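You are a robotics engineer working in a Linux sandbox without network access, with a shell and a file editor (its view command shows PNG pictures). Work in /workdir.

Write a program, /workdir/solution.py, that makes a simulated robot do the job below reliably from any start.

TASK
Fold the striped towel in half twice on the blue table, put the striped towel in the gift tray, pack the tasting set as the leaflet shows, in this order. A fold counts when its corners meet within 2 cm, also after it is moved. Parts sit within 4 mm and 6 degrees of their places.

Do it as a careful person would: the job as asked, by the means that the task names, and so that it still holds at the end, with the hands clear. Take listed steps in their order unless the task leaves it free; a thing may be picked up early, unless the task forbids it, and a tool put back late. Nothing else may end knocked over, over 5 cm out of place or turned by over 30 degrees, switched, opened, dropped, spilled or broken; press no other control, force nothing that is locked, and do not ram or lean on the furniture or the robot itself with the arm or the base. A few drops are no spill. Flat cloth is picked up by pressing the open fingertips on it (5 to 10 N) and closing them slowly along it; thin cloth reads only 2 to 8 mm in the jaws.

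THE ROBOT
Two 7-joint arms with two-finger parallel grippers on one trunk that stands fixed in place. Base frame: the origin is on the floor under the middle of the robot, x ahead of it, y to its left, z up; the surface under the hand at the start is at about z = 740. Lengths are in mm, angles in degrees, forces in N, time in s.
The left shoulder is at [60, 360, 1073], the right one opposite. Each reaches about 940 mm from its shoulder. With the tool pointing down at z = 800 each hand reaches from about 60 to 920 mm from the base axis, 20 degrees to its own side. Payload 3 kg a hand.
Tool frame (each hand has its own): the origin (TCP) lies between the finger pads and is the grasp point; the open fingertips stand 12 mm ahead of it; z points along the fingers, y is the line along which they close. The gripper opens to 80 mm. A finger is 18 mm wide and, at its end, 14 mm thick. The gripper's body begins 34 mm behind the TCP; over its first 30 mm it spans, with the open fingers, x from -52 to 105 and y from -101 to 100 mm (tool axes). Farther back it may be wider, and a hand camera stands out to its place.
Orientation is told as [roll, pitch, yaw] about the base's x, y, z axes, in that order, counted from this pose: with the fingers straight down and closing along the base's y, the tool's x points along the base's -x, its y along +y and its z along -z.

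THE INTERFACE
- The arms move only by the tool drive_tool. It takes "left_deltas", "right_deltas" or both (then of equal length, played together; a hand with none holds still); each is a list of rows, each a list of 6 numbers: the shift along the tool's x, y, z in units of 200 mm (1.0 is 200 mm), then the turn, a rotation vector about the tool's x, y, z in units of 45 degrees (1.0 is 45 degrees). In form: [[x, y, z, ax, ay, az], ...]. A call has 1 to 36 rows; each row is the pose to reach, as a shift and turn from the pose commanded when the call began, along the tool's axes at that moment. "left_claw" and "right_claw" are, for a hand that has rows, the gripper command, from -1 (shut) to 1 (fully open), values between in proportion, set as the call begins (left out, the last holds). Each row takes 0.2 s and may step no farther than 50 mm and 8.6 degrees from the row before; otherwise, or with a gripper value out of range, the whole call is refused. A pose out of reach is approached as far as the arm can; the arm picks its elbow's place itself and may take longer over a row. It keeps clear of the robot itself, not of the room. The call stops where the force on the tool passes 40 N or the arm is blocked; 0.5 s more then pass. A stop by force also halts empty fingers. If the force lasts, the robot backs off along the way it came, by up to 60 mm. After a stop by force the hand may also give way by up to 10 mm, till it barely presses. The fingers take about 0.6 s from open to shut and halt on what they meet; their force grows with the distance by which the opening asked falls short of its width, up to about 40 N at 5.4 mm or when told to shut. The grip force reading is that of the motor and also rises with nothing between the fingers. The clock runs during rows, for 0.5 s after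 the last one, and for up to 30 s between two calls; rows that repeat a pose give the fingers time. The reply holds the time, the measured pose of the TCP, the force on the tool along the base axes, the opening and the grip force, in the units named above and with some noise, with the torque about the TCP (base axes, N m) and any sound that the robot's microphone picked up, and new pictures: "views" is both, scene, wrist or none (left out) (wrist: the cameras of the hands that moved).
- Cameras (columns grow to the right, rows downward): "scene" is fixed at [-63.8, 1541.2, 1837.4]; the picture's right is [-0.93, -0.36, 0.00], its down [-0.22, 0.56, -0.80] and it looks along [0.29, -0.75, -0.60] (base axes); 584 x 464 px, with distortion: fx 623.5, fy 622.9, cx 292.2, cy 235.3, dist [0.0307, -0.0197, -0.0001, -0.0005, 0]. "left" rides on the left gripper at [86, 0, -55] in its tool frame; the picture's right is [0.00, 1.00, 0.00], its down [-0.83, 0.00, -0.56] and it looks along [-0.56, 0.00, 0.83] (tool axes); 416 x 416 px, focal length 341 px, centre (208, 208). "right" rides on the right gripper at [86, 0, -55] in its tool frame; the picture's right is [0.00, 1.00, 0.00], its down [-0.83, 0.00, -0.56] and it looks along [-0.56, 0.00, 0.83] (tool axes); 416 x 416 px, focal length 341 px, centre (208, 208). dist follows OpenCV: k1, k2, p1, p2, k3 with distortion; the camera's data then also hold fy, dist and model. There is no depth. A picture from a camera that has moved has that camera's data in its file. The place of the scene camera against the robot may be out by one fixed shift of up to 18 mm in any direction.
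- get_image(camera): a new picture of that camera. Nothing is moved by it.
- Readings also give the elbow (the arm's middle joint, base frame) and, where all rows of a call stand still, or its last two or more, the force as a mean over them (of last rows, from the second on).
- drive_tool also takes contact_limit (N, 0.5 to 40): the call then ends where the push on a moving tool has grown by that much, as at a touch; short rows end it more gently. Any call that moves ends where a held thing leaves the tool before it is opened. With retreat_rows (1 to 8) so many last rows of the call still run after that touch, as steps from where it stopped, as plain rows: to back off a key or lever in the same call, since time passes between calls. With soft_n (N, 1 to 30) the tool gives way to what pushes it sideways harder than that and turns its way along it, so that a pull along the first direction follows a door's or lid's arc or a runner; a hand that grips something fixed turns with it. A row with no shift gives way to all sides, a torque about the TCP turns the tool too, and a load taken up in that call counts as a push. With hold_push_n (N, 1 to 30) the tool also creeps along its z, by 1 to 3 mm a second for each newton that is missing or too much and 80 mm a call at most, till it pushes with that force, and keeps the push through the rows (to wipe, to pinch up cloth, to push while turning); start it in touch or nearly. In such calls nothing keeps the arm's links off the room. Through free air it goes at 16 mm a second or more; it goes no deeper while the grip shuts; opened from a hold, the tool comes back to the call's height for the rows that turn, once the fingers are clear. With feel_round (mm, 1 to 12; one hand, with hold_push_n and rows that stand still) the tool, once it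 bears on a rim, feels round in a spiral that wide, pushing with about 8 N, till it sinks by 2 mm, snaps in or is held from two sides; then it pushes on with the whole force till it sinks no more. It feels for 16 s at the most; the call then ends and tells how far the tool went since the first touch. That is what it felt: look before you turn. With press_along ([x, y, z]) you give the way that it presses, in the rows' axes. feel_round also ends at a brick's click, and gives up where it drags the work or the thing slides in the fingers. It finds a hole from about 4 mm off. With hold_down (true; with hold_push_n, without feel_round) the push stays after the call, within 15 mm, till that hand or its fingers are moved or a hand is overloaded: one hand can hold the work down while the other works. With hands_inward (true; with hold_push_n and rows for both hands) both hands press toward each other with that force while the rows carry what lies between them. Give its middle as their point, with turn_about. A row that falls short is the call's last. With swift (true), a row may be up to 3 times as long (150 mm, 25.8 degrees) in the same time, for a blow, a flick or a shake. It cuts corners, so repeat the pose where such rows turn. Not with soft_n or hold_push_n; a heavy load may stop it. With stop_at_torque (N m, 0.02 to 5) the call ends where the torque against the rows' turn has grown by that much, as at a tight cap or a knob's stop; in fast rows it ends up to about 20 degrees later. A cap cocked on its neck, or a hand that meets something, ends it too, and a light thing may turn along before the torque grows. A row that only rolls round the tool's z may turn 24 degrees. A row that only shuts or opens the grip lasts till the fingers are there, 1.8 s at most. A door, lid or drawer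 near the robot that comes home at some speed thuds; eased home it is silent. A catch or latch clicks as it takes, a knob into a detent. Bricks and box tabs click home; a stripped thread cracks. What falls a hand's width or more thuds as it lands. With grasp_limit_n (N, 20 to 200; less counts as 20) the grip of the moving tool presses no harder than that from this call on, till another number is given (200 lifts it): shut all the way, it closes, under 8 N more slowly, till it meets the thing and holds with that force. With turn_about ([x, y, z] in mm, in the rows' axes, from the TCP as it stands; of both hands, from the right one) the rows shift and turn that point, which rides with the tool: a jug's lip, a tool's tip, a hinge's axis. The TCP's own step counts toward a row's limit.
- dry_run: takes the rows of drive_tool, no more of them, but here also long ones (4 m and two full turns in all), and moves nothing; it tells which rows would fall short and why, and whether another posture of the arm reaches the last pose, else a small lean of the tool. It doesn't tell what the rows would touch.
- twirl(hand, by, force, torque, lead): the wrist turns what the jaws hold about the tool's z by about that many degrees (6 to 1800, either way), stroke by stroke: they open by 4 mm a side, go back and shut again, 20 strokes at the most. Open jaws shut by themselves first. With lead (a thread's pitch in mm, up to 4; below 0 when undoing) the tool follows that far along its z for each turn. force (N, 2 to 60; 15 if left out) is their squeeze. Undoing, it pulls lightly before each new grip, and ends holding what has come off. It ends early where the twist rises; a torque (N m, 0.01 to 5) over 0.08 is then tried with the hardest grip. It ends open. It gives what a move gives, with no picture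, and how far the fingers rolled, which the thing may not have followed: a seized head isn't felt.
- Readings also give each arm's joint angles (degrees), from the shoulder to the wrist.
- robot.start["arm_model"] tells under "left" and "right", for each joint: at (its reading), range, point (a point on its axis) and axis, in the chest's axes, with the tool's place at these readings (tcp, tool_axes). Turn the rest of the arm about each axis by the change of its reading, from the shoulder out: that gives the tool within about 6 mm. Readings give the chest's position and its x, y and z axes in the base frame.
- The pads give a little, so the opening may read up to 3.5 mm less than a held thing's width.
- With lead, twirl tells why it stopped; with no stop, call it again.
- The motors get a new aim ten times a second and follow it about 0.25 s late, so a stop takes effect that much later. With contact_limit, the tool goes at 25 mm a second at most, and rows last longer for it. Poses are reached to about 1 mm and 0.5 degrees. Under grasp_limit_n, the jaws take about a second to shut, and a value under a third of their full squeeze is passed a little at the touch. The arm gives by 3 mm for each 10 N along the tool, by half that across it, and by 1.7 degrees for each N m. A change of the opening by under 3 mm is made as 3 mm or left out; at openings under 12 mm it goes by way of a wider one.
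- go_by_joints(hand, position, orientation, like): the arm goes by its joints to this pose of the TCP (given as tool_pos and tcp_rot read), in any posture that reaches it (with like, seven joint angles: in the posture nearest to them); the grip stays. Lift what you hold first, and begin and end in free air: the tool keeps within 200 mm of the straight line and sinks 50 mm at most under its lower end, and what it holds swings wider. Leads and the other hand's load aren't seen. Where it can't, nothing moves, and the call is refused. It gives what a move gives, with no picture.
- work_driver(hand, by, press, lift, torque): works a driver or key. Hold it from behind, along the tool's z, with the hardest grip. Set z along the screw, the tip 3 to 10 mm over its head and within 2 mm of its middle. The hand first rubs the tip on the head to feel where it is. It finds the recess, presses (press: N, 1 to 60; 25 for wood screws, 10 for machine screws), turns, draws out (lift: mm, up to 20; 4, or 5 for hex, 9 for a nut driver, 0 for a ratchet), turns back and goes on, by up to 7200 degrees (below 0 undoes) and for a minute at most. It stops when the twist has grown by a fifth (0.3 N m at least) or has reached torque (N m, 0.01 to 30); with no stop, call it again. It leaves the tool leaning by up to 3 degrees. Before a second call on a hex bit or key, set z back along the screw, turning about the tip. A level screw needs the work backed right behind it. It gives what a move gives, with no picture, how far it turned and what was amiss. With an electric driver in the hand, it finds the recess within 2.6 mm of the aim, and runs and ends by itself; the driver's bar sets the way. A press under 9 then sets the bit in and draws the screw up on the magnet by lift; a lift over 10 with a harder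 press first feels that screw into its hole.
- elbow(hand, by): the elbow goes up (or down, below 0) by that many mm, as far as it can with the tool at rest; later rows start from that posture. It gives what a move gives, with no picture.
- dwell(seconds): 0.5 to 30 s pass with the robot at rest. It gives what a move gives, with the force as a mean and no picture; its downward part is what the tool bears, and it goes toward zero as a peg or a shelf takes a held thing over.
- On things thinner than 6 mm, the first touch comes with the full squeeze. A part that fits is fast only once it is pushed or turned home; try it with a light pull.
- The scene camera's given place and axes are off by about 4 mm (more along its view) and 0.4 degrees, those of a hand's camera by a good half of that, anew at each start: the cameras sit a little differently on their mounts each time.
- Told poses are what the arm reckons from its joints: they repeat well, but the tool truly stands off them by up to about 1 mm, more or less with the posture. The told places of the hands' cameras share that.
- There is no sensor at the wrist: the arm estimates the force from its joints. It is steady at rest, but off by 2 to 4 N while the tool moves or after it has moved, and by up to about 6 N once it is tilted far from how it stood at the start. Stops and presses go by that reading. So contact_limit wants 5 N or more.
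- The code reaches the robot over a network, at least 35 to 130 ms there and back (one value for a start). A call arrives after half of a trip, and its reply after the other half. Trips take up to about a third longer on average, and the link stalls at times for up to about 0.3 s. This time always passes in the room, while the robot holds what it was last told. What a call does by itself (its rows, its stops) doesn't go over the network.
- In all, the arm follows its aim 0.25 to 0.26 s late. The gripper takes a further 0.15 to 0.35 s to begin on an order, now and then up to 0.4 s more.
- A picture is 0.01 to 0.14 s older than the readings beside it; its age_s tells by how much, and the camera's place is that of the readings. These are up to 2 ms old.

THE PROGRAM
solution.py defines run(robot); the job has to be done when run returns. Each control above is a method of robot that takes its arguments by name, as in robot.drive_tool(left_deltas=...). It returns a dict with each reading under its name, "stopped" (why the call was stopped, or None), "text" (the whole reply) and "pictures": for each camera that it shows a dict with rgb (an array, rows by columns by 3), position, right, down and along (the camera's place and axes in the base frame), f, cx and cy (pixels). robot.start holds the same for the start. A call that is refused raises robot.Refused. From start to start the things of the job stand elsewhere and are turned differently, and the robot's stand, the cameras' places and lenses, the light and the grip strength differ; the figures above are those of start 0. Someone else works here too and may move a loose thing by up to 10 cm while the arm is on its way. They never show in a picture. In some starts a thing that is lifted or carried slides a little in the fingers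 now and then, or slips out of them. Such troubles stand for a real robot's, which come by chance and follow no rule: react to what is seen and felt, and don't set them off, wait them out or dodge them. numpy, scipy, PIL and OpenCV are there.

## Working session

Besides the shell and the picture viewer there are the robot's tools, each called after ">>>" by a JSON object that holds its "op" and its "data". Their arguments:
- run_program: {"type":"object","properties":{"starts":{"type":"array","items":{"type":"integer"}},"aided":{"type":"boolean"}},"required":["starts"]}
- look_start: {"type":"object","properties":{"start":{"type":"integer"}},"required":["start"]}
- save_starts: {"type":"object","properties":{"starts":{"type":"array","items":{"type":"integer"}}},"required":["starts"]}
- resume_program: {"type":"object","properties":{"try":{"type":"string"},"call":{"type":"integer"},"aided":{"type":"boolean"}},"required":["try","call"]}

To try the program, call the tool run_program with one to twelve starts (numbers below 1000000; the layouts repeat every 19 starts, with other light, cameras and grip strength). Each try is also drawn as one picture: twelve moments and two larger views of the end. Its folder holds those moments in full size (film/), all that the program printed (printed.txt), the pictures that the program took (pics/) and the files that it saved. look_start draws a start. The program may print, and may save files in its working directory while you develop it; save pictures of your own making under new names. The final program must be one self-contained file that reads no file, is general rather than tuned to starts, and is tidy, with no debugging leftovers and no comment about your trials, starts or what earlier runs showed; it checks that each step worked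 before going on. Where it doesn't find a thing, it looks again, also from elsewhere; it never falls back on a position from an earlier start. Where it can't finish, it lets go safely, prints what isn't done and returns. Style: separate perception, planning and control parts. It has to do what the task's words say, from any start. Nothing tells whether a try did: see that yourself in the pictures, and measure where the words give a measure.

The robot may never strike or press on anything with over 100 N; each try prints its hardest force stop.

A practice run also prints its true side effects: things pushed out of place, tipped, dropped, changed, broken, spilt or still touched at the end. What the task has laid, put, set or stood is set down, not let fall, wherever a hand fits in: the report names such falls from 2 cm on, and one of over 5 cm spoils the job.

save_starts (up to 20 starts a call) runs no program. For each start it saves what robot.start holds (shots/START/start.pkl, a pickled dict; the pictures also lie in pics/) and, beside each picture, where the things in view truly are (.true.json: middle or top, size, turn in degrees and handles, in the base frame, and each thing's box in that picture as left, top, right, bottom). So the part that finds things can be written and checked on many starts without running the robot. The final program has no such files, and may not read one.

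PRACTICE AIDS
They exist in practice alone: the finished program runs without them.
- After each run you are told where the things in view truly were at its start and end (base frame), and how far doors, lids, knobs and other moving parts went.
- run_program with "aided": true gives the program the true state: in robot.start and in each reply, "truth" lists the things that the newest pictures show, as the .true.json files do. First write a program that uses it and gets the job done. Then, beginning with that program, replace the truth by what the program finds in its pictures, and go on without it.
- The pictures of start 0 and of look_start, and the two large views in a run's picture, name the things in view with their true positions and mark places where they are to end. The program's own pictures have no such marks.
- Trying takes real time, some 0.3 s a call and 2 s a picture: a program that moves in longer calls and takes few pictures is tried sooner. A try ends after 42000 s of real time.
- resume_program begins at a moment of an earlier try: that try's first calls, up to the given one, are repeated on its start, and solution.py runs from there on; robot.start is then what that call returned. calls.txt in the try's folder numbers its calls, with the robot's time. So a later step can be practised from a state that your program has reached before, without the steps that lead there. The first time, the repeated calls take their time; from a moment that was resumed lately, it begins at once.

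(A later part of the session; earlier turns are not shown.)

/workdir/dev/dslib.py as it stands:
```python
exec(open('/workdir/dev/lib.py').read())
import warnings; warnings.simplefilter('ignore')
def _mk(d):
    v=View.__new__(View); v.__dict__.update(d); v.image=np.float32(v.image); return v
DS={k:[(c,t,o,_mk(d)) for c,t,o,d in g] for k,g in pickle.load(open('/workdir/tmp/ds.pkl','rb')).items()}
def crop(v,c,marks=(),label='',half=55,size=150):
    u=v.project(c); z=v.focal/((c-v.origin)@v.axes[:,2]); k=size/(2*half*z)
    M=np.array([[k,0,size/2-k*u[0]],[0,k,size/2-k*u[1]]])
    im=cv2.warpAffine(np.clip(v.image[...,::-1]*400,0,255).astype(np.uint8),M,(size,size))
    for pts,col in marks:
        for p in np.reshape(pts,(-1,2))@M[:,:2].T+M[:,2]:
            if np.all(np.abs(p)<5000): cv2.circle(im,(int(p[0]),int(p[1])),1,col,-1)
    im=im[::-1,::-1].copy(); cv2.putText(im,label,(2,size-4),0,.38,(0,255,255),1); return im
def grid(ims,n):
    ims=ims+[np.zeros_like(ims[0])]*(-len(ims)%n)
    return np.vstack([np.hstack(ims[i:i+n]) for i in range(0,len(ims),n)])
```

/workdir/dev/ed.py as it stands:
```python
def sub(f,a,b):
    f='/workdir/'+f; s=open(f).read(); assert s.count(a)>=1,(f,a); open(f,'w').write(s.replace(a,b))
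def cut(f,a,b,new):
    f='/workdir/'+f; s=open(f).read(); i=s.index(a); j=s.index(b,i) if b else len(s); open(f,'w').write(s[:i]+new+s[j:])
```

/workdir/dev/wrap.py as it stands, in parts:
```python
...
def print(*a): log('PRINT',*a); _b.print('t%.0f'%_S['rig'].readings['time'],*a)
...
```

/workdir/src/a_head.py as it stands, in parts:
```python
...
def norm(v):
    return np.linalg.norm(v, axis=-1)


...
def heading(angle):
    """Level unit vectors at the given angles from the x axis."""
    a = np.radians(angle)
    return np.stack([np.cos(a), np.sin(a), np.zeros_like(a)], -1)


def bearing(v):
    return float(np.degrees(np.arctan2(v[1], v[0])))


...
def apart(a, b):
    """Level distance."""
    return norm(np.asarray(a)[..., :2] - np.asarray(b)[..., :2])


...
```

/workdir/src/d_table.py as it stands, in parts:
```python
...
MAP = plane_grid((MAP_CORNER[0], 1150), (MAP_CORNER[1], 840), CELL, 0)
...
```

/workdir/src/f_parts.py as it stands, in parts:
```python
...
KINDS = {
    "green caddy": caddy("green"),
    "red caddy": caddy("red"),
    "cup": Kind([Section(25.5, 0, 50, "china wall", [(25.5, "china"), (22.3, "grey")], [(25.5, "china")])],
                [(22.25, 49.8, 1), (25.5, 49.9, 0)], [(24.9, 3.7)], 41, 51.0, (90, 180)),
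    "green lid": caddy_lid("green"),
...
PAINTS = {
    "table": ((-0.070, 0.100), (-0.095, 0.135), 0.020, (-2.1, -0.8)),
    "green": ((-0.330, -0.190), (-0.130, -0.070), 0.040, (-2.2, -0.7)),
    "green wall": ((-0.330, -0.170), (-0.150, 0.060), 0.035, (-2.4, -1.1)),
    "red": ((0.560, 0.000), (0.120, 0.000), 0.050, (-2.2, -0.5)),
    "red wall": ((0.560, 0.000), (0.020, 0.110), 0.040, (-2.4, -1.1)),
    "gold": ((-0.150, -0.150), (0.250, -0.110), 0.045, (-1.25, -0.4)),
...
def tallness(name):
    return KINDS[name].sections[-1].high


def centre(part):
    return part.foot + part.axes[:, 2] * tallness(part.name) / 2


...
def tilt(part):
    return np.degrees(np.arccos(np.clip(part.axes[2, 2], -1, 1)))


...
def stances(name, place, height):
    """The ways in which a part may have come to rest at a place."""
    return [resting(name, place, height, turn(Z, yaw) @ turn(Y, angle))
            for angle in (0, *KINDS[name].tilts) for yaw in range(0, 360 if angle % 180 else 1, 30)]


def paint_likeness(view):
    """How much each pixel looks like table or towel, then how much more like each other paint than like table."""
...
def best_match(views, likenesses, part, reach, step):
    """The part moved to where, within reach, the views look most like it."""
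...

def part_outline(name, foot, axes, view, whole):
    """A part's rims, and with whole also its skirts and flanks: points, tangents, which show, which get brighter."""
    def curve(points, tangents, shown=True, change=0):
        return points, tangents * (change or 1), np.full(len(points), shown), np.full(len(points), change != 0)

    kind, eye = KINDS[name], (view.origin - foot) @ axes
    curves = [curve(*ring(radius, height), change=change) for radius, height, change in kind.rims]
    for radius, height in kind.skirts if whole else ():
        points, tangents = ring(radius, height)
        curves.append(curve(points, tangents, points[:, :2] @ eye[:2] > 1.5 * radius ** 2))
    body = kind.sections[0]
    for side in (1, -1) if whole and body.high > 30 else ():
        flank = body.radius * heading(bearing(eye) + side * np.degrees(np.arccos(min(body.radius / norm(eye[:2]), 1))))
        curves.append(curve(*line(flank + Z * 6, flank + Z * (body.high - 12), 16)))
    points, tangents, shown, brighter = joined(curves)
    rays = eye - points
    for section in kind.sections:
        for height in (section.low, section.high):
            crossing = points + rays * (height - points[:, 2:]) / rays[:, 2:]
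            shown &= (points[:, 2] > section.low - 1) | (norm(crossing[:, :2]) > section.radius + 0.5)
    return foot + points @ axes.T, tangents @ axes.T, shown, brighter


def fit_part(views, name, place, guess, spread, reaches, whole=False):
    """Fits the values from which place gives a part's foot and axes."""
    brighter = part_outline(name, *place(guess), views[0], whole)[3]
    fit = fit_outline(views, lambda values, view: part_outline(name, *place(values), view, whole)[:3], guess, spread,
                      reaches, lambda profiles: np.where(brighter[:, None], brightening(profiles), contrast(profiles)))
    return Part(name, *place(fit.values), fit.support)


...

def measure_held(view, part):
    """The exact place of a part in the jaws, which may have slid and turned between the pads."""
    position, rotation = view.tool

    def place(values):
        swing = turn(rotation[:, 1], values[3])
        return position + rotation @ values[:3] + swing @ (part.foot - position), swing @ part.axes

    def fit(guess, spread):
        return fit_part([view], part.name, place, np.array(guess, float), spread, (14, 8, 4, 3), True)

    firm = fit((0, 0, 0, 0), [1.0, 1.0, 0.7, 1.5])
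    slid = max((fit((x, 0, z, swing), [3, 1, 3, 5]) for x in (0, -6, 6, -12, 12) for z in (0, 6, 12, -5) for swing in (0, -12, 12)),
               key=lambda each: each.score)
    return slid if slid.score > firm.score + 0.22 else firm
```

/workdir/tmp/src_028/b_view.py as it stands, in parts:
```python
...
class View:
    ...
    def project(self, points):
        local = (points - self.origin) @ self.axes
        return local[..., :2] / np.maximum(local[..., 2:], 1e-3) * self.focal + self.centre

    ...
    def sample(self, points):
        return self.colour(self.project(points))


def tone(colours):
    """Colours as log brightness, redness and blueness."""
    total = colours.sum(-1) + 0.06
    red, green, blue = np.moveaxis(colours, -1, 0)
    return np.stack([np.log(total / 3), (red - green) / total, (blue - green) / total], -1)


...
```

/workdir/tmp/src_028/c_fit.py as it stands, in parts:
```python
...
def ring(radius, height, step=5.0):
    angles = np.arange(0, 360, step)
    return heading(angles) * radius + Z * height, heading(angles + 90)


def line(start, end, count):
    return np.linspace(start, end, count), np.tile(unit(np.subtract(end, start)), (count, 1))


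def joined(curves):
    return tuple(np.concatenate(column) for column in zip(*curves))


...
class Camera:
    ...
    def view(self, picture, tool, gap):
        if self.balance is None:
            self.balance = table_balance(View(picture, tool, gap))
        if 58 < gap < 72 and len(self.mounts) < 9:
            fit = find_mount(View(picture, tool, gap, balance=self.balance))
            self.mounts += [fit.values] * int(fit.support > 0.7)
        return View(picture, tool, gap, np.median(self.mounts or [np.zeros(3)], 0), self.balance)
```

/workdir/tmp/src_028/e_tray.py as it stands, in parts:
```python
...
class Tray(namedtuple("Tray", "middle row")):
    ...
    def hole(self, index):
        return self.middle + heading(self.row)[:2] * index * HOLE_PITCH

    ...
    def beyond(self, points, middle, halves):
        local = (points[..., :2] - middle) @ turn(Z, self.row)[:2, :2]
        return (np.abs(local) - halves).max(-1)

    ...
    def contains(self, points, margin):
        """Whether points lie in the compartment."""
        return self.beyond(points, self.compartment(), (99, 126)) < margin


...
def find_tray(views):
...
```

View /workdir/tmp/a.png

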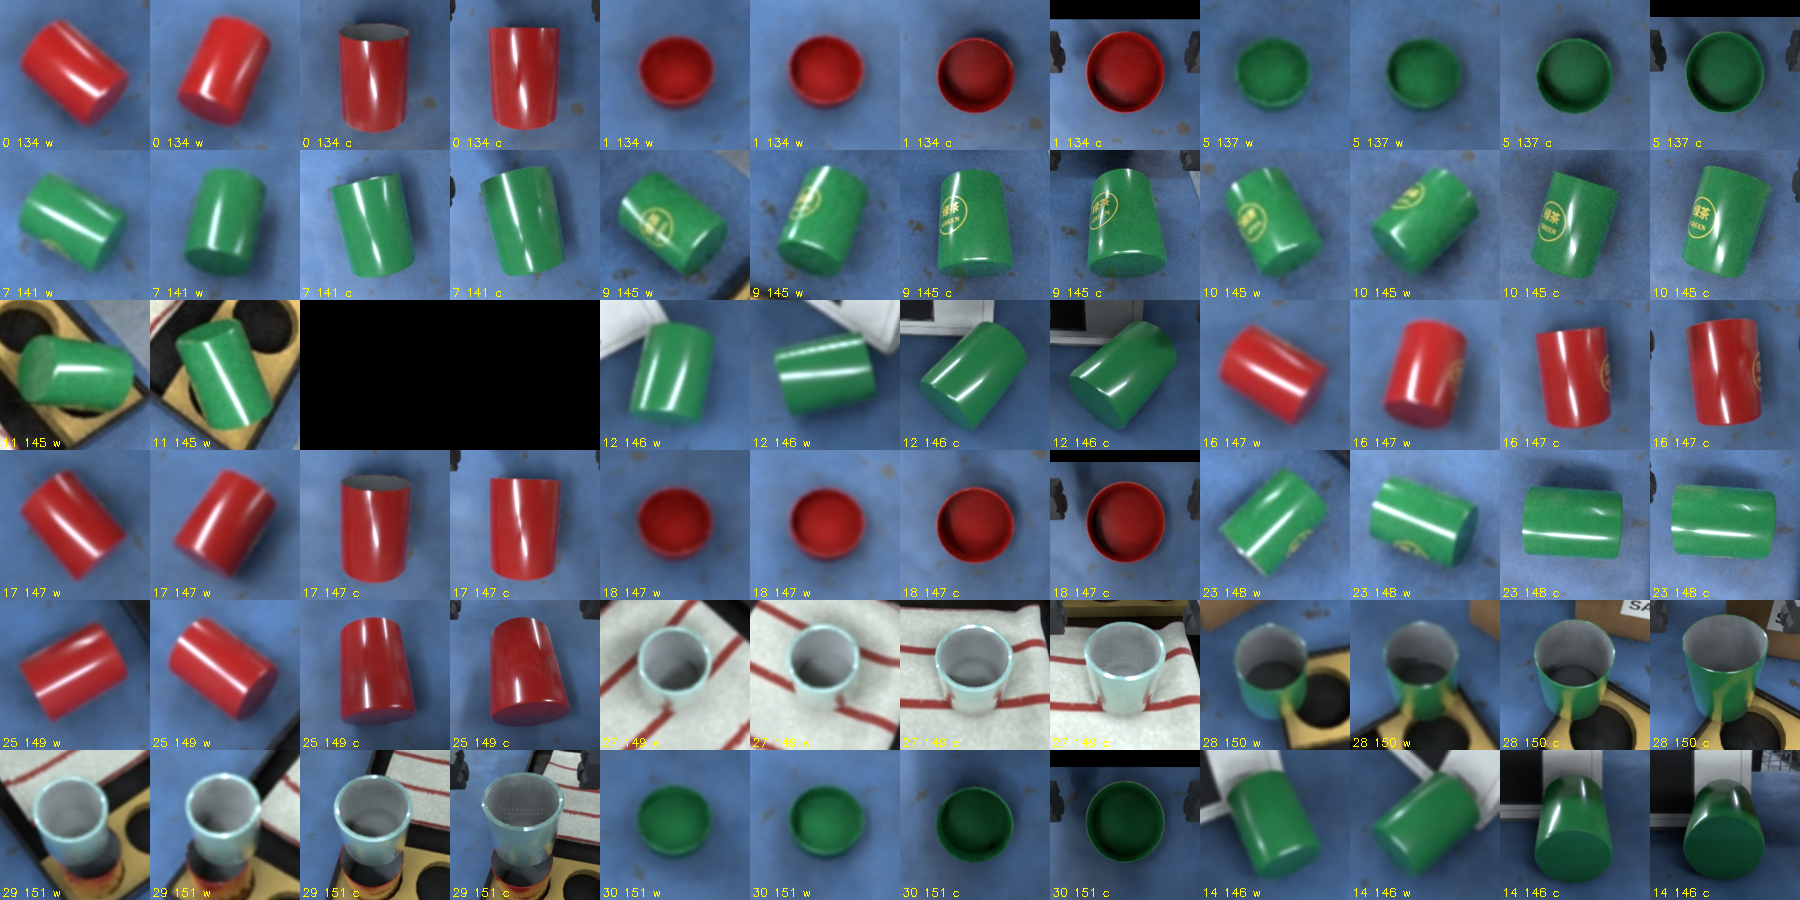

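```bash
cd /workdir; f(){ sed -n "/SABOTAGE $2/,\$p" runs/040_start$1/log.txt | grep -v "measure_seat\|measure_held\|free_hands\|stand_up [a-z ]*$" | cut -c1-210 | head -$3; }; echo 137; f 137 "green lid" 20; echo 147; f 147 "red lid" 16; echo 149; f 149 cup 14; echo 150; f 150 "" 9; echo 148; tail -22 runs/040_start148/log.txt | grep -v "free_hands\|stand_up [a-z ]*$"| cut -c1-230; grep -h SABOTAGE runs/040*/log.txt | cut -d' ' -f4- | tr '\n' ';'
```

```text
137
408.6 #220 SABOTAGE green lid high
416.7 #222   MOVED caddy lid [493.0, -101.0, 859.0] [554.0, -133.0, 749.0] tilt 179 [array([ 499., -102.,  858.])] ['stay', 'pack', 'keep_at']
416.7 #222   !  ['heard: thud'] [([498.8, -101.7, 858.5], [9, 65, 14, 65, 21, 129, 28])] ['stay', 'pack', 'keep_at', 'pack_set']
419.0 #224 PRINT Trying again: sabotage.
430.0 #229   find_parts ('green lid',)green lid [ 554 -132   18] t180 0.77 <> (2.8s)
430.0 #229   righting green lid [ 553.5 -131.5   18. ] tilt 0.0 sc 0.77 -> (right yaw 45 pitch 47 cost 19) land [534.7, -143.1, 769.4] 
430.0 #229 > pick green lid (right yaw 45 pitch 47 cost 19)
437.9 #231   confirm green lid [ 553.5 -134.5   18. ] tilt 0.0 sc 0.69 moved 3.0  
439.7 #233   confirm green lid [ 553.5 -134.5   18. ] tilt 0.0 sc 0.76 moved 0.0  
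441.8 #235   feel False z 21.4 off [-0.5, 0.0, -0.2] F [0.5, 0.1, 0.1] j35 [10, -19] 
449.7 #238   ! stopped in row 8 (right hand): the force on the tool changed by as much as was asked; the  ['right hand out of reach, approached as far as the arm can: row 8 (row 8: joint 6 at its end (1 is at t
449.7 #238   feel True z 28.2 off [0.3, 0.2, 6.8] F [0.6, 0.5, 0.8] j35 [0, 0] 
450.8 #239   MOVED caddy lid [546.0, -138.0, 768.0] [571.0, -132.0, 749.0] tilt 179 [array([ 535., -143.,  768.])] ['stay', 'set_jaws', 'release']
466.4 #246   find_parts ('green lid',)green lid [ 570 -130   18] t180 0.78 <TRUE caddy lid d[0.5, -1.0, 0.0] tilt 180> (2.6s)
466.4 #246   righting green lid [ 570.5 -130.    18. ] tilt 0.0 sc 0.78 -> (right yaw 45 pitch 47 cost 19) land [552.7, -143.0, 769.4] 
466.4 #246 > pick green lid (right yaw 45 pitch 47 cost 19)
473.7 #248   confirm green lid [ 570.5 -133.    18. ] tilt 0.0 sc 0.71 moved 3.0 TRUE caddy lid d[0.5, 2.0, 0.0] tilt 180 
475.5 #250   confirm green lid [ 570.5 -130.    18. ] tilt 0.0 sc 0.74 moved 3.0 TRUE caddy lid d[0.5, -1.0, 0.0] tilt 180 
477.5 #252   feel False z 21.6 off [-0.5, -0.1, 0.0] F [0.1, 0.5, 0.3] j35 [17, -24] 
484.9 #255   feel True z 30.6 off [-0.5, -0.6, 9.2] F [-0.3, 0.5, 1.0] j35 [-22, -20] 
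147
541.7 #276 SABOTAGE red lid side
545.6 #277   MOVED leaflet [740.0, -49.0, 873.0] [783.0, -61.0, 873.0] tilt 0 [array([463., -99., 808.])] ['move', 'travel', 'pack']
545.6 #277   ! stopped in row 16 (right hand): the arm was blocked; the commanded pose is now the measure [] [([462.9, -99.4, 807.7], [23, 71, 8, 58, 4, 134, 11])] ['move', 'travel', 'pack', 'keep_at']
545.6 #277 PRINT Trying again: stopped in row 16 (right hand): the arm was blocked.
549.4 #279   MOVED leaflet [783.0, -61.0, 873.0] [793.0, -63.0, 873.0] tilt 0 [array([463., -99., 787.])] ['move', 'feel', 'put_away']
549.4 #279   feel True z 47.4 off [-0.3, 0.1, 24.1] F [2.3, 0.8, 2.0] j35 [8, 4] 
560.7 #285   find_parts ('red lid',)red lid [494 -86  18] t180 0.78 <TRUE caddy lid d[-1.5, 0.5, 0.0] tilt 180> (2.3s)
560.7 #285   righting red lid [493.5 -86.5  18. ] tilt 0.0 sc 0.78 -> (right yaw 75 pitch 47 cost 19) land [428.0, -91.3, 769.4] 
560.7 #285 > pick red lid (right yaw 75 pitch 47 cost 19)
567.7 #287   confirm red lid [493.5 -86.5  18. ] tilt 0.0 sc 0.74 moved 0.0 TRUE caddy lid d[-1.5, 0.5, 0.0] tilt 180 
569.5 #289   confirm red lid [493.5 -86.5  18. ] tilt 0.0 sc 0.75 moved 0.0 TRUE caddy lid d[-1.5, 0.5, 0.0] tilt 180 
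571.5 #291   feel False z 21.2 off [-0.1, -0.1, -0.4] F [1.9, 2.1, 0.1] j35 [11, -32] 
580.6 #294   feel True z 29.1 off [0.3, 0.1, 7.7] F [0.6, -1.4, 0.1] j35 [62, -139] 
606.2 #304   find_parts ('red lid',)red lid [462 -64  18] t180 0.78 <> (2.3s)
606.2 #304   righting red lid [462.  -63.5  18. ] tilt 0.0 sc 0.78 -> (right yaw 60 pitch 47 cost 19) land [428.2, -73.6, 770.3] 
606.2 #304 > pick red lid (right yaw 60 pitch 47 cost 19)
149
403.0 #195 SABOTAGE cup towel
408.8 #197   MOVED tasting cup [526.0, -440.0, 826.0] [496.0, -438.0, 774.0] tilt 0 [array([ 530., -441.,  840.])] ['stay', 'pack', 'keep_at']
411.3 #199 PRINT Trying again: sabotage.
423.7 #206   find_parts ('cup',)cup [ 502 -438   13] t0 0.34 <TRUE tasting cup d[-5.5, -0.5, -4.0] tilt 0> (4.0s)
423.7 #206 > pick cup (right yaw 10 pitch 0 cost 0)
431.2 #208   confirm cup [ 495.3 -437.    13. ] tilt 0.0 sc 0.53 moved 6.3 TRUE tasting cup d[0.7, -1.0, -4.0] tilt 0 
433.2 #210 PRINT Trying again: the cup is not where it should be.
443.7 #216   find_parts ('cup',)cup [ 502 -436   13] t0 0.33 <TRUE tasting cup d[-5.5, -2.0, -4.0] tilt 0> (4.2s)
443.7 #216 > pick cup (right yaw 10 pitch 0 cost 0)
451.4 #218 PRINT Trying again: the cup is not where it should be.
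461.6 #224   find_parts ('cup',) (3.9s)
472.6 #228   find_parts ('cup',)cup lid [406 392   0] t0 0.88; infuser [530 384   0] t0 0.82; green lid [462 305   0] t0 0.78; red lid [343 280   0] t0 0.77 (3.3s)
485.1 #232   find_parts ('cup',)infuser [530 386   0] t0 0.79; green lid [463 306   0] t0 0.79; cup [407 395  50] t180 0.57 <TRUE cup lid d[-3.0, -3.0, -13.0] tilt 0> (2.8s)
485.1 #232   righting cup [407. 395.  50.] tilt 0.0 sc 0.57 -> (left yaw 345 pitch 47 cost 19) land [401.2, 143.9, 772.5] 
150
251.7 #129 SABOTAGE green caddy carry
257.8 #131   MOVED tea caddy [756.0, -439.0, 831.0] [769.0, -479.0, 796.0] tilt 0 [array([ 777., -503.,  871.])] ['move', 'pack', 'keep_at']
261.0 #132 PRINT Trying again: sabotage.
273.7 #139   find_parts ('green caddy',)green caddy [ 772 -476   20] t0 0.53 <TRUE tea caddy d[-3.5, -3.0, 3.8] tilt 0> (4.3s)
273.7 #139 > pick green caddy (right yaw 11 pitch 0 cost 0)
281.4 #141   confirm green caddy [ 771.4 -478.    20.2] tilt 0.0 sc 0.51 moved 2.2 TRUE tea caddy d[-2.4, -1.0, 3.8] tilt 0 
283.4 #143 PRINT Trying again: the green caddy is not where it should be.
294.1 #149   find_parts ('green caddy',)green caddy [ 772 -478   20] t0 0.54 <TRUE tea caddy d[-3.5, -1.5, 3.8] tilt 0> (3.7s)
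294.1 #149 > pick green caddy (right yaw 11 pitch 0 cost 0)
148
302.4 #159   feel False z 56.1 off [-0.4, 0.5, -0.5] F [2.9, 2.2, 0.5] j35 [-2, -7] 
305.0 #160   MOVED tea caddy [400.0, -366.0, 764.0] [355.0, -402.0, 765.0] tilt 90 [array([ 413., -358.,  796.])] ['stay', 'set_jaws', 'pick']
305.0 #160 PRINT Trying again: the jaws missed the green caddy.
314.2 #166   find_parts ('green caddy',)green caddy [ 356 -412   64] t180 0.58 <TRUE tea caddy d[-4.5, 8.5, -7.0] tilt 90> (7.0s)
314.2 #166   righting green caddy [ 356.5 -411.5   64. ] tilt 0.0 sc 0.58 -> (right yaw 15 pitch 47 cost 19) land [396.6, -270.2, 773.6] 
314.2 #166 > pick green caddy (right yaw 15 pitch 47 cost 19)
330.9 #170   confirm green caddy [ 359.5 -411.5   64. ] tilt 0.0 sc 0.54 moved 3.0 TRUE tea caddy d[-7.5, 8.5, -7.0] tilt 90 
332.7 #172   confirm green caddy [ 356.5 -405.5   64. ] tilt 0.0 sc 0.61 moved 6.7 TRUE tea caddy d[-4.5, 2.5, -7.0] tilt 90 
335.4 #174   feel False z 56.7 off [0.2, -0.1, 0.1] F [1.2, 1.8, -0.1] j35 [5, -15] 
344.6 #177   MOVED tea caddy [426.0, -262.0, 783.0] [427.0, -262.0, 766.0] tilt 90 [array([ 397., -270.,  776.])] ['move', 'feel', 'stand_up']
344.6 #177   feel True z 36.5 off [0.4, 0.4, 10.9] F [0.9, 1.9, -1.0] j35 [-62, 150] 
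346.8 #179   !  ["right hand out of reach, approached as far as the arm can: row 3 (row 3: the arm would meet the robot's body; short by 18.0 mm and 0.0 degrees)"] [([374.4, -275.9, 812.0], [120, 44, -72, 166, 146, 33, -98])] ['mo
346.8 #179 PRINT Trying again: a pose is out of reach.
350.4 #182   !  ['right hand out of reach, approached as far as the arm can: row 3 (row 3: joint 1, 4 at its end (1 is at the shoulder); short by 7.0 mm and 1.0 degrees)'] [([379.2, -293.7, 920.4], [163, 30, -127, 173, 95, 12, -66
350.4 #182 PRINT Stopped: a pose is out of reach. Not done: pack the tasting set, check the result.
352.4 #184   !  ['right hand out of reach, approached as far as the arm can: row 1 (row 1: joint 1, 4 at its end (1 is at the shoulder); short by 25.0 mm and 0.0 degrees)'] [([380.5, -293.5, 921.9], [163, 30, -127, 173, 94, 12, -6
352.4 #184 END
red caddy side;red lid high;green lid high;red lid aim;green lid high;green caddy side;green caddy aim;green caddy carry;red caddy side;red lid side;green caddy rim;red caddy rim;cup towel;green caddy carry;cup carry;green lid aim;
```

```bash
cd /workdir; cp -r src tmp/src_040; python3 - <<'E'
exec(open('/workdir/dev/ed.py').read())
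cut('src/f_parts.py','def part_outline(','def fit_part(','''def part_outline(name, foot, axes, view, whole):
    """A part's rims, and with whole also its skirts and flanks: points, tangents, which show, which get brighter."""
    def curve(points, tangents, shown=True, change=0):
        return points, tangents * (change or 1), np.full(len(points), shown), np.full(len(points), change != 0)

    def circle(radius, height, faces_eye, change=0):
        points, tangents = ring(radius, height)
        near_side = (points[:, :2] @ eye[:2] > 1.5 * radius ** 2) & (change == 0)
        return curve(points, tangents, faces_eye | near_side, change)

    kind, eye = KINDS[name], (view.origin - foot) @ axes
    curves = [circle(radius, height, eye[2] > height, change) for radius, height, change in kind.rims]
    curves += [circle(radius, height, eye[2] < height) for radius, height in kind.skirts if whole]
    body = kind.sections[0]
    for side in (1, -1) if whole and body.high > 30 else ():
        flank = body.radius * heading(bearing(eye) + side * np.degrees(np.arccos(min(body.radius / norm(eye[:2]), 1))))
        curves.append(curve(*line(flank + Z * 6, flank + Z * (body.high - 12), 16)))
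    points, tangents, shown, brighter = joined(curves)
    rays, heights = eye - points, points[:, 2]
    for section in kind.sections:
        between = (np.minimum(heights + 1, eye[2]) < section.low) != (heights + 1 < section.low)
        between = (heights < section.low - 1) & (eye[2] > section.low) | (heights > section.high + 1) & (eye[2] < section.high)
        for height in (section.low, section.high):
            crossing = points + rays * (height - points[:, 2:]) / rays[:, 2:]
            shown &= ~between | (norm(crossing[:, :2]) > section.radius + 0.5)
    return foot + points @ axes.T, tangents @ axes.T, shown, brighter


'''.replace("        between = (np.minimum(heights + 1, eye[2]) < section.low) != (heights + 1 < section.low)\n",""))
sub('src/f_parts.py','def measure_held(','''def measure_free(views, part, rise, swing, reaches):
    """The exact place of a part that may be higher or lower and turned otherwise than was thought."""
    def place(values):
        change = Rotation.from_rotvec(part.axes[:, :2] @ np.radians(values[3:])).as_matrix()
        return centre(part) + values[:3] + change @ (part.foot - centre(part)), change @ part.axes

    return fit_part(views, part.name, place, np.zeros(5), [6.0, 6.0, rise, swing, swing], reaches, True)


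def measure_held(''')
E
cat > dev/e20.py <<'E'
exec(open('/workdir/dev/dslib.py').read())
import time
K=list(DS)
NAME={'tasting cup':'cup'}
def nm(k,g):
    n=k[2]
    if n in NAME: return NAME[n]
    c,t,o,v=g[0]; col=np.nanmedian(v.sample(np.array(o['centre'])+np.random.default_rng(0).uniform(-20,20,(200,3))),0)
    return ('red ' if col[0]>col[1] else 'green ')+('lid' if 'lid' in n else 'caddy')
PAINTS["green wall"]=((-0.330, -0.190), (-0.150, 0.060), 0.04, (-2.4, -0.7))
PAINTS["red wall"]=((0.560, 0.000), (0.020, 0.110), 0.045, (-2.4, -0.6))
def locate(views,name,place,heights):
    lk=[paint_likeness(v) for v in views]
    t0=time.time()
    rough=sorted((best_match(views,lk,g,20,5.0) for h in heights for g in stances(name,place,h)),key=lambda p:-p.score)
    t1=time.time()
    fits=[measure_free(views,p,8,12,(10,6,3)) for p in rough[:14]]
    res=[(f,best_match(views,lk,f,0,1.5).score,r) for f,r in zip(fits,rough)]
    return res,t1-t0,time.time()-t1
ims=[]
for i,k in enumerate(K):
    g=DS[k]; name=nm(k,g); o=g[0][2]; c=np.array(o['centre']); views=[v for _,t,oo,v in g[:2]]
    if i in(2,3,4,6,19,20,21,22,31): continue
    res,ta,tb=locate(views,name,c[:2]+(7,-9),(0,) if c[2]<770 else (5,20,45,69))
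    res.sort(key=lambda r:-r[0].score*r[1])
    d=lambda r:'d%s t%3.0f e%.2f c%.2f'%((centre(r[0])-c).round(1),tilt(r[0]),r[0].score,r[1])
    other=[r for r in res if r[0].axes[:,2]@res[0][0].axes[:,2]<0.9]
    print(i,k[1],name,o['tilt'],d(res[0]),'| next',d(other[0]) if other else '','%.1f %.1f'%(ta,tb))
    for v in views:
        p=res[0][0]; pts,_,sh,_=part_outline(p.name,p.foot,p.axes,v,True)
        ims.append(crop(v,c,[(v.project(pts[sh])[::2],(0,255,255)),(v.project(p.foot+p.axes[:,2]*tallness(p.name)),(255,0,255))],str(i)))
cv2.imwrite('/workdir/tmp/a.png',grid(ims,12))
E
python3 dev/e20.py
```

```text
0 134 red caddy 90 d[-0.6 -1.3  3.1] t 87 e0.79 c0.62 | next d[0.8 0.4 3.3] t 92 e0.82 c0.48 0.0 0.3
1 134 red lid 180 d[ 1.3  0.1 -1.9] t173 e0.73 c0.71 | next d[-4.1 -2.8 13.9] t 99 e0.58 c0.58 0.0 0.3
5 137 green lid 180 d[ 0.   0.1 -3.6] t172 e0.86 c0.74 | next d[ 0.8  1.7 -1.6] t113 e0.70 c0.71 0.0 0.3
7 141 green caddy 90 d[ 0.5 -1.2  0.8] t 88 e0.91 c0.55 | next d[1.1 0.9 0.6] t 91 e0.95 c0.47 0.0 0.3
8 141 green caddy 90 d[ 0.  -2.1  1.4] t 89 e0.90 c0.54 | next d[1.  0.  1.1] t 91 e0.93 c0.48 0.0 0.3
9 145 green caddy 90 d[-1.8  1.   2.3] t 87 e0.92 c0.59 | next d[0.3 1.1 2.5] t 92 e0.97 c0.42 0.0 0.3
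10 145 green caddy 90 d[-1.   0.1  2.1] t 88 e0.88 c0.57 | next d[0.9 1.3 2. ] t 91 e0.94 c0.43 0.0 0.3
11 145 green caddy 108 d[ -7.6 -18.   -2.6] t 97 e0.64 c0.23 | next d[-5.2  5.5 18.2] t 97 e0.46 c0.32 0.1 0.3
12 146 green caddy 90 d[-0.3  1.9 -0.8] t 93 e0.74 c0.55 | next d[ 1.2  0.5 -0.4] t 86 e0.74 c0.48 0.0 0.3
13 146 green caddy 90 d[-0.5  0.6 -1.6] t 88 e0.83 c0.52 | next d[ 1.8  0.6 -2. ] t 91 e0.89 c0.39 0.0 0.3
14 146 green caddy 90 d[-0.6  0.9 -2.7] t 88 e0.87 c0.48 | next d[ 1.7  0.9 -2.9] t 91 e0.89 c0.38 0.0 0.3
15 146 green caddy 90 d[ 0.2  0.8 -1.6] t 87 e0.85 c0.51 | next d[ 2.4  0.9 -1.4] t 92 e0.89 c0.34 0.0 0.3
16 147 red caddy 90 d[ 0.8 -1.4 -3. ] t 87 e0.86 c0.54 | next d[ 1.6  0.5 -2.5] t 92 e0.88 c0.44 0.0 0.3
17 147 red caddy 90 d[ 1.1  0.4 -3.1] t 84 e0.74 c0.62 | next d[ 1.9  2.1 -2.5] t 95 e0.75 c0.53 0.0 0.3
18 147 red lid 180 d[ 2.7  0.7 -7.6] t172 e0.85 c0.72 | next d[ 2.3 -0.  -1. ] t112 e0.65 c0.66 0.0 0.3
23 148 green caddy 90 d[ 1.5 -1.9  1.8] t 89 e0.89 c0.52 | next d[1.  0.4 1.9] t 91 e0.91 c0.50 0.0 0.3
24 148 green caddy 90 d[-0.   1.4 -1.7] t 82 e0.82 c0.53 | next d[-1.1  3.3 -1.3] t 97 e0.81 c0.50 0.0 0.3
25 149 red caddy 90 d[1.3 1.8 4.2] t 91 e0.91 c0.58 | next d[ 1.9 -0.6  4.8] t 89 e0.86 c0.61 0.0 0.3
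26 149 red caddy 90 d[-0.2  0.6  3.8] t 87 e0.85 c0.67 | next d[1.9 1.6 3.6] t 92 e0.88 c0.52 0.0 0.4
27 149 cup 0 d[0.4 0.3 4.1] t  2 e0.61 c0.32 | next d[ 8.2 -4.2 18.8] t162 e0.59 c0.16 0.2 0.3
28 150 green caddy 0 d[0.1 1.3 1.5] t  1 e0.84 c0.56 | next d[0.8 1.2 0.7] t178 e0.82 c0.26 0.1 0.3
29 151 cup 0 d[0.8 0.6 0.2] t  0 e0.84 c0.45 | next d[1.9 0.8 4.6] t177 e0.76 c0.25 0.1 0.3
30 151 green lid 180 d[ 1.9  0.4 -2. ] t172 e0.89 c0.75 | next d[2.6 1.3 0.6] t114 e0.72 c0.72 0.0 0.3
```

```bash
cd /workdir; python3 - <<'E'
exec(open('/workdir/dev/ed.py').read())
sub('src/f_parts.py','''    "green wall": ((-0.330, -0.170), (-0.150, 0.060), 0.035, (-2.4, -1.1)),''','''    "green wall": ((-0.330, -0.190), (-0.150, 0.060), 0.040, (-2.4, -0.7)),''')
sub('src/f_parts.py','''    "red wall": ((0.560, 0.000), (0.020, 0.110), 0.040, (-2.4, -1.1)),''','''    "red wall": ((0.560, 0.000), (0.020, 0.110), 0.045, (-2.4, -0.6)),''')
E
cat > dev/e21.py <<'E'
exec(open('/workdir/dev/dslib.py').read())
K=list(DS)
def stat(v,pts):
    t=tone(v.sample(np.array(pts))); t=t[np.isfinite(t[:,0])]
    return np.percentile(t,[10,50,90],axis=0).T.round(3).tolist() if len(t)>5 else None
for i in (11,27,28,29):
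    for c,t,o,v in DS[K[i]][:2]:
        tr=find_tray([v])
        if tr is None: continue
        g=MAP[::2,::2].reshape(-1,3)
        ins=g[(tr.beyond(g,tr.middle,(92,30))<0)&np.all([apart(g,tr.hole(k))>29 for k in(-1,0,1)],0)]+Z*20
        hol=g[np.any([apart(g,tr.hole(k))<18 for k in(-1,0,1)],0)]+Z*8
        fl=g[tr.contains(g,0)&~tr.contains(g,-12)]+Z*5
        print(i,'ins',stat(v,ins),'\n   hole',stat(v,hol),'\n   floor',stat(v,fl))
E
python3 dev/e21.py
```

```text
11 ins [[-1.511, -0.925, -0.762], [-0.308, 0.057, 0.068], [-0.201, -0.146, -0.136]] 
   hole [[-2.561, -2.222, -1.358], [-0.306, -0.002, 0.043], [-0.193, -0.061, -0.001]] 
   floor [[-2.861, -2.532, -2.233], [-0.017, 0.009, 0.04], [-0.049, -0.006, 0.019]]
11 ins [[-1.47, -0.854, -0.723], [-0.296, 0.063, 0.068], [-0.186, -0.146, -0.136]] 
   hole [[-2.483, -2.216, -1.111], [-0.296, 0.002, 0.026], [-0.179, -0.015, 0.014]] 
   floor [[-2.766, -2.481, -2.031], [-0.019, 0.003, 0.027], [-0.04, -0.0, 0.024]]
27 ins [[-1.635, -1.155, -1.031], [-0.026, 0.046, 0.05], [-0.139, -0.132, 0.013]] 
   hole [[-2.542, -1.926, -1.558], [-0.183, -0.0, 0.334], [-0.184, -0.109, 0.007]] 
   floor [[-3.118, -2.449, -2.171], [-0.018, -0.009, 0.019], [-0.021, 0.017, 0.026]]
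27 ins [[-1.581, -1.113, -0.958], [-0.024, 0.046, 0.05], [-0.139, -0.132, 0.019]] 
   hole [[-2.402, -1.755, -1.582], [-0.153, -0.002, 0.358], [-0.202, -0.108, 0.011]] 
   floor [[-2.776, -2.38, -2.146], [-0.019, -0.011, 0.024], [-0.024, 0.017, 0.024]]
28 ins [[-0.961, -0.83, -0.767], [0.051, 0.056, 0.059], [-0.148, -0.14, -0.134]] 
   hole [[-2.525, -2.319, -2.049], [-0.007, 0.002, 0.011], [-0.008, 0.002, 0.012]] 
   floor [[-2.611, -2.152, -1.804], [-0.016, -0.008, 0.008], [-0.011, 0.014, 0.024]]
28 ins [[-0.968, -0.841, -0.789], [0.052, 0.056, 0.058], [-0.149, -0.142, -0.136]] 
   hole [[-2.543, -2.318, -2.063], [-0.029, -0.005, 0.003], [-0.014, 0.004, 0.012]] 
   floor [[-2.53, -2.235, -1.787], [-0.015, -0.007, 0.024], [-0.045, 0.015, 0.024]]
29 ins [[-1.379, -1.093, -0.998], [-0.027, 0.043, 0.048], [-0.144, -0.135, 0.001]] 
   hole [[-2.504, -1.992, -1.497], [-0.123, -0.011, 0.167], [-0.196, -0.019, 0.01]] 
   floor [[-2.952, -2.584, -1.198], [-0.044, -0.007, 0.033], [-0.078, 0.003, 0.021]]
29 ins [[-1.292, -1.025, -0.928], [-0.028, 0.043, 0.048], [-0.14, -0.134, -0.004]] 
   hole [[-2.347, -1.907, -1.425], [-0.066, -0.009, 0.191], [-0.17, 0.003, 0.017]] 
   floor [[-2.83, -2.364, -0.997], [-0.035, -0.014, 0.036], [-0.109, 0.006, 0.018]]
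```

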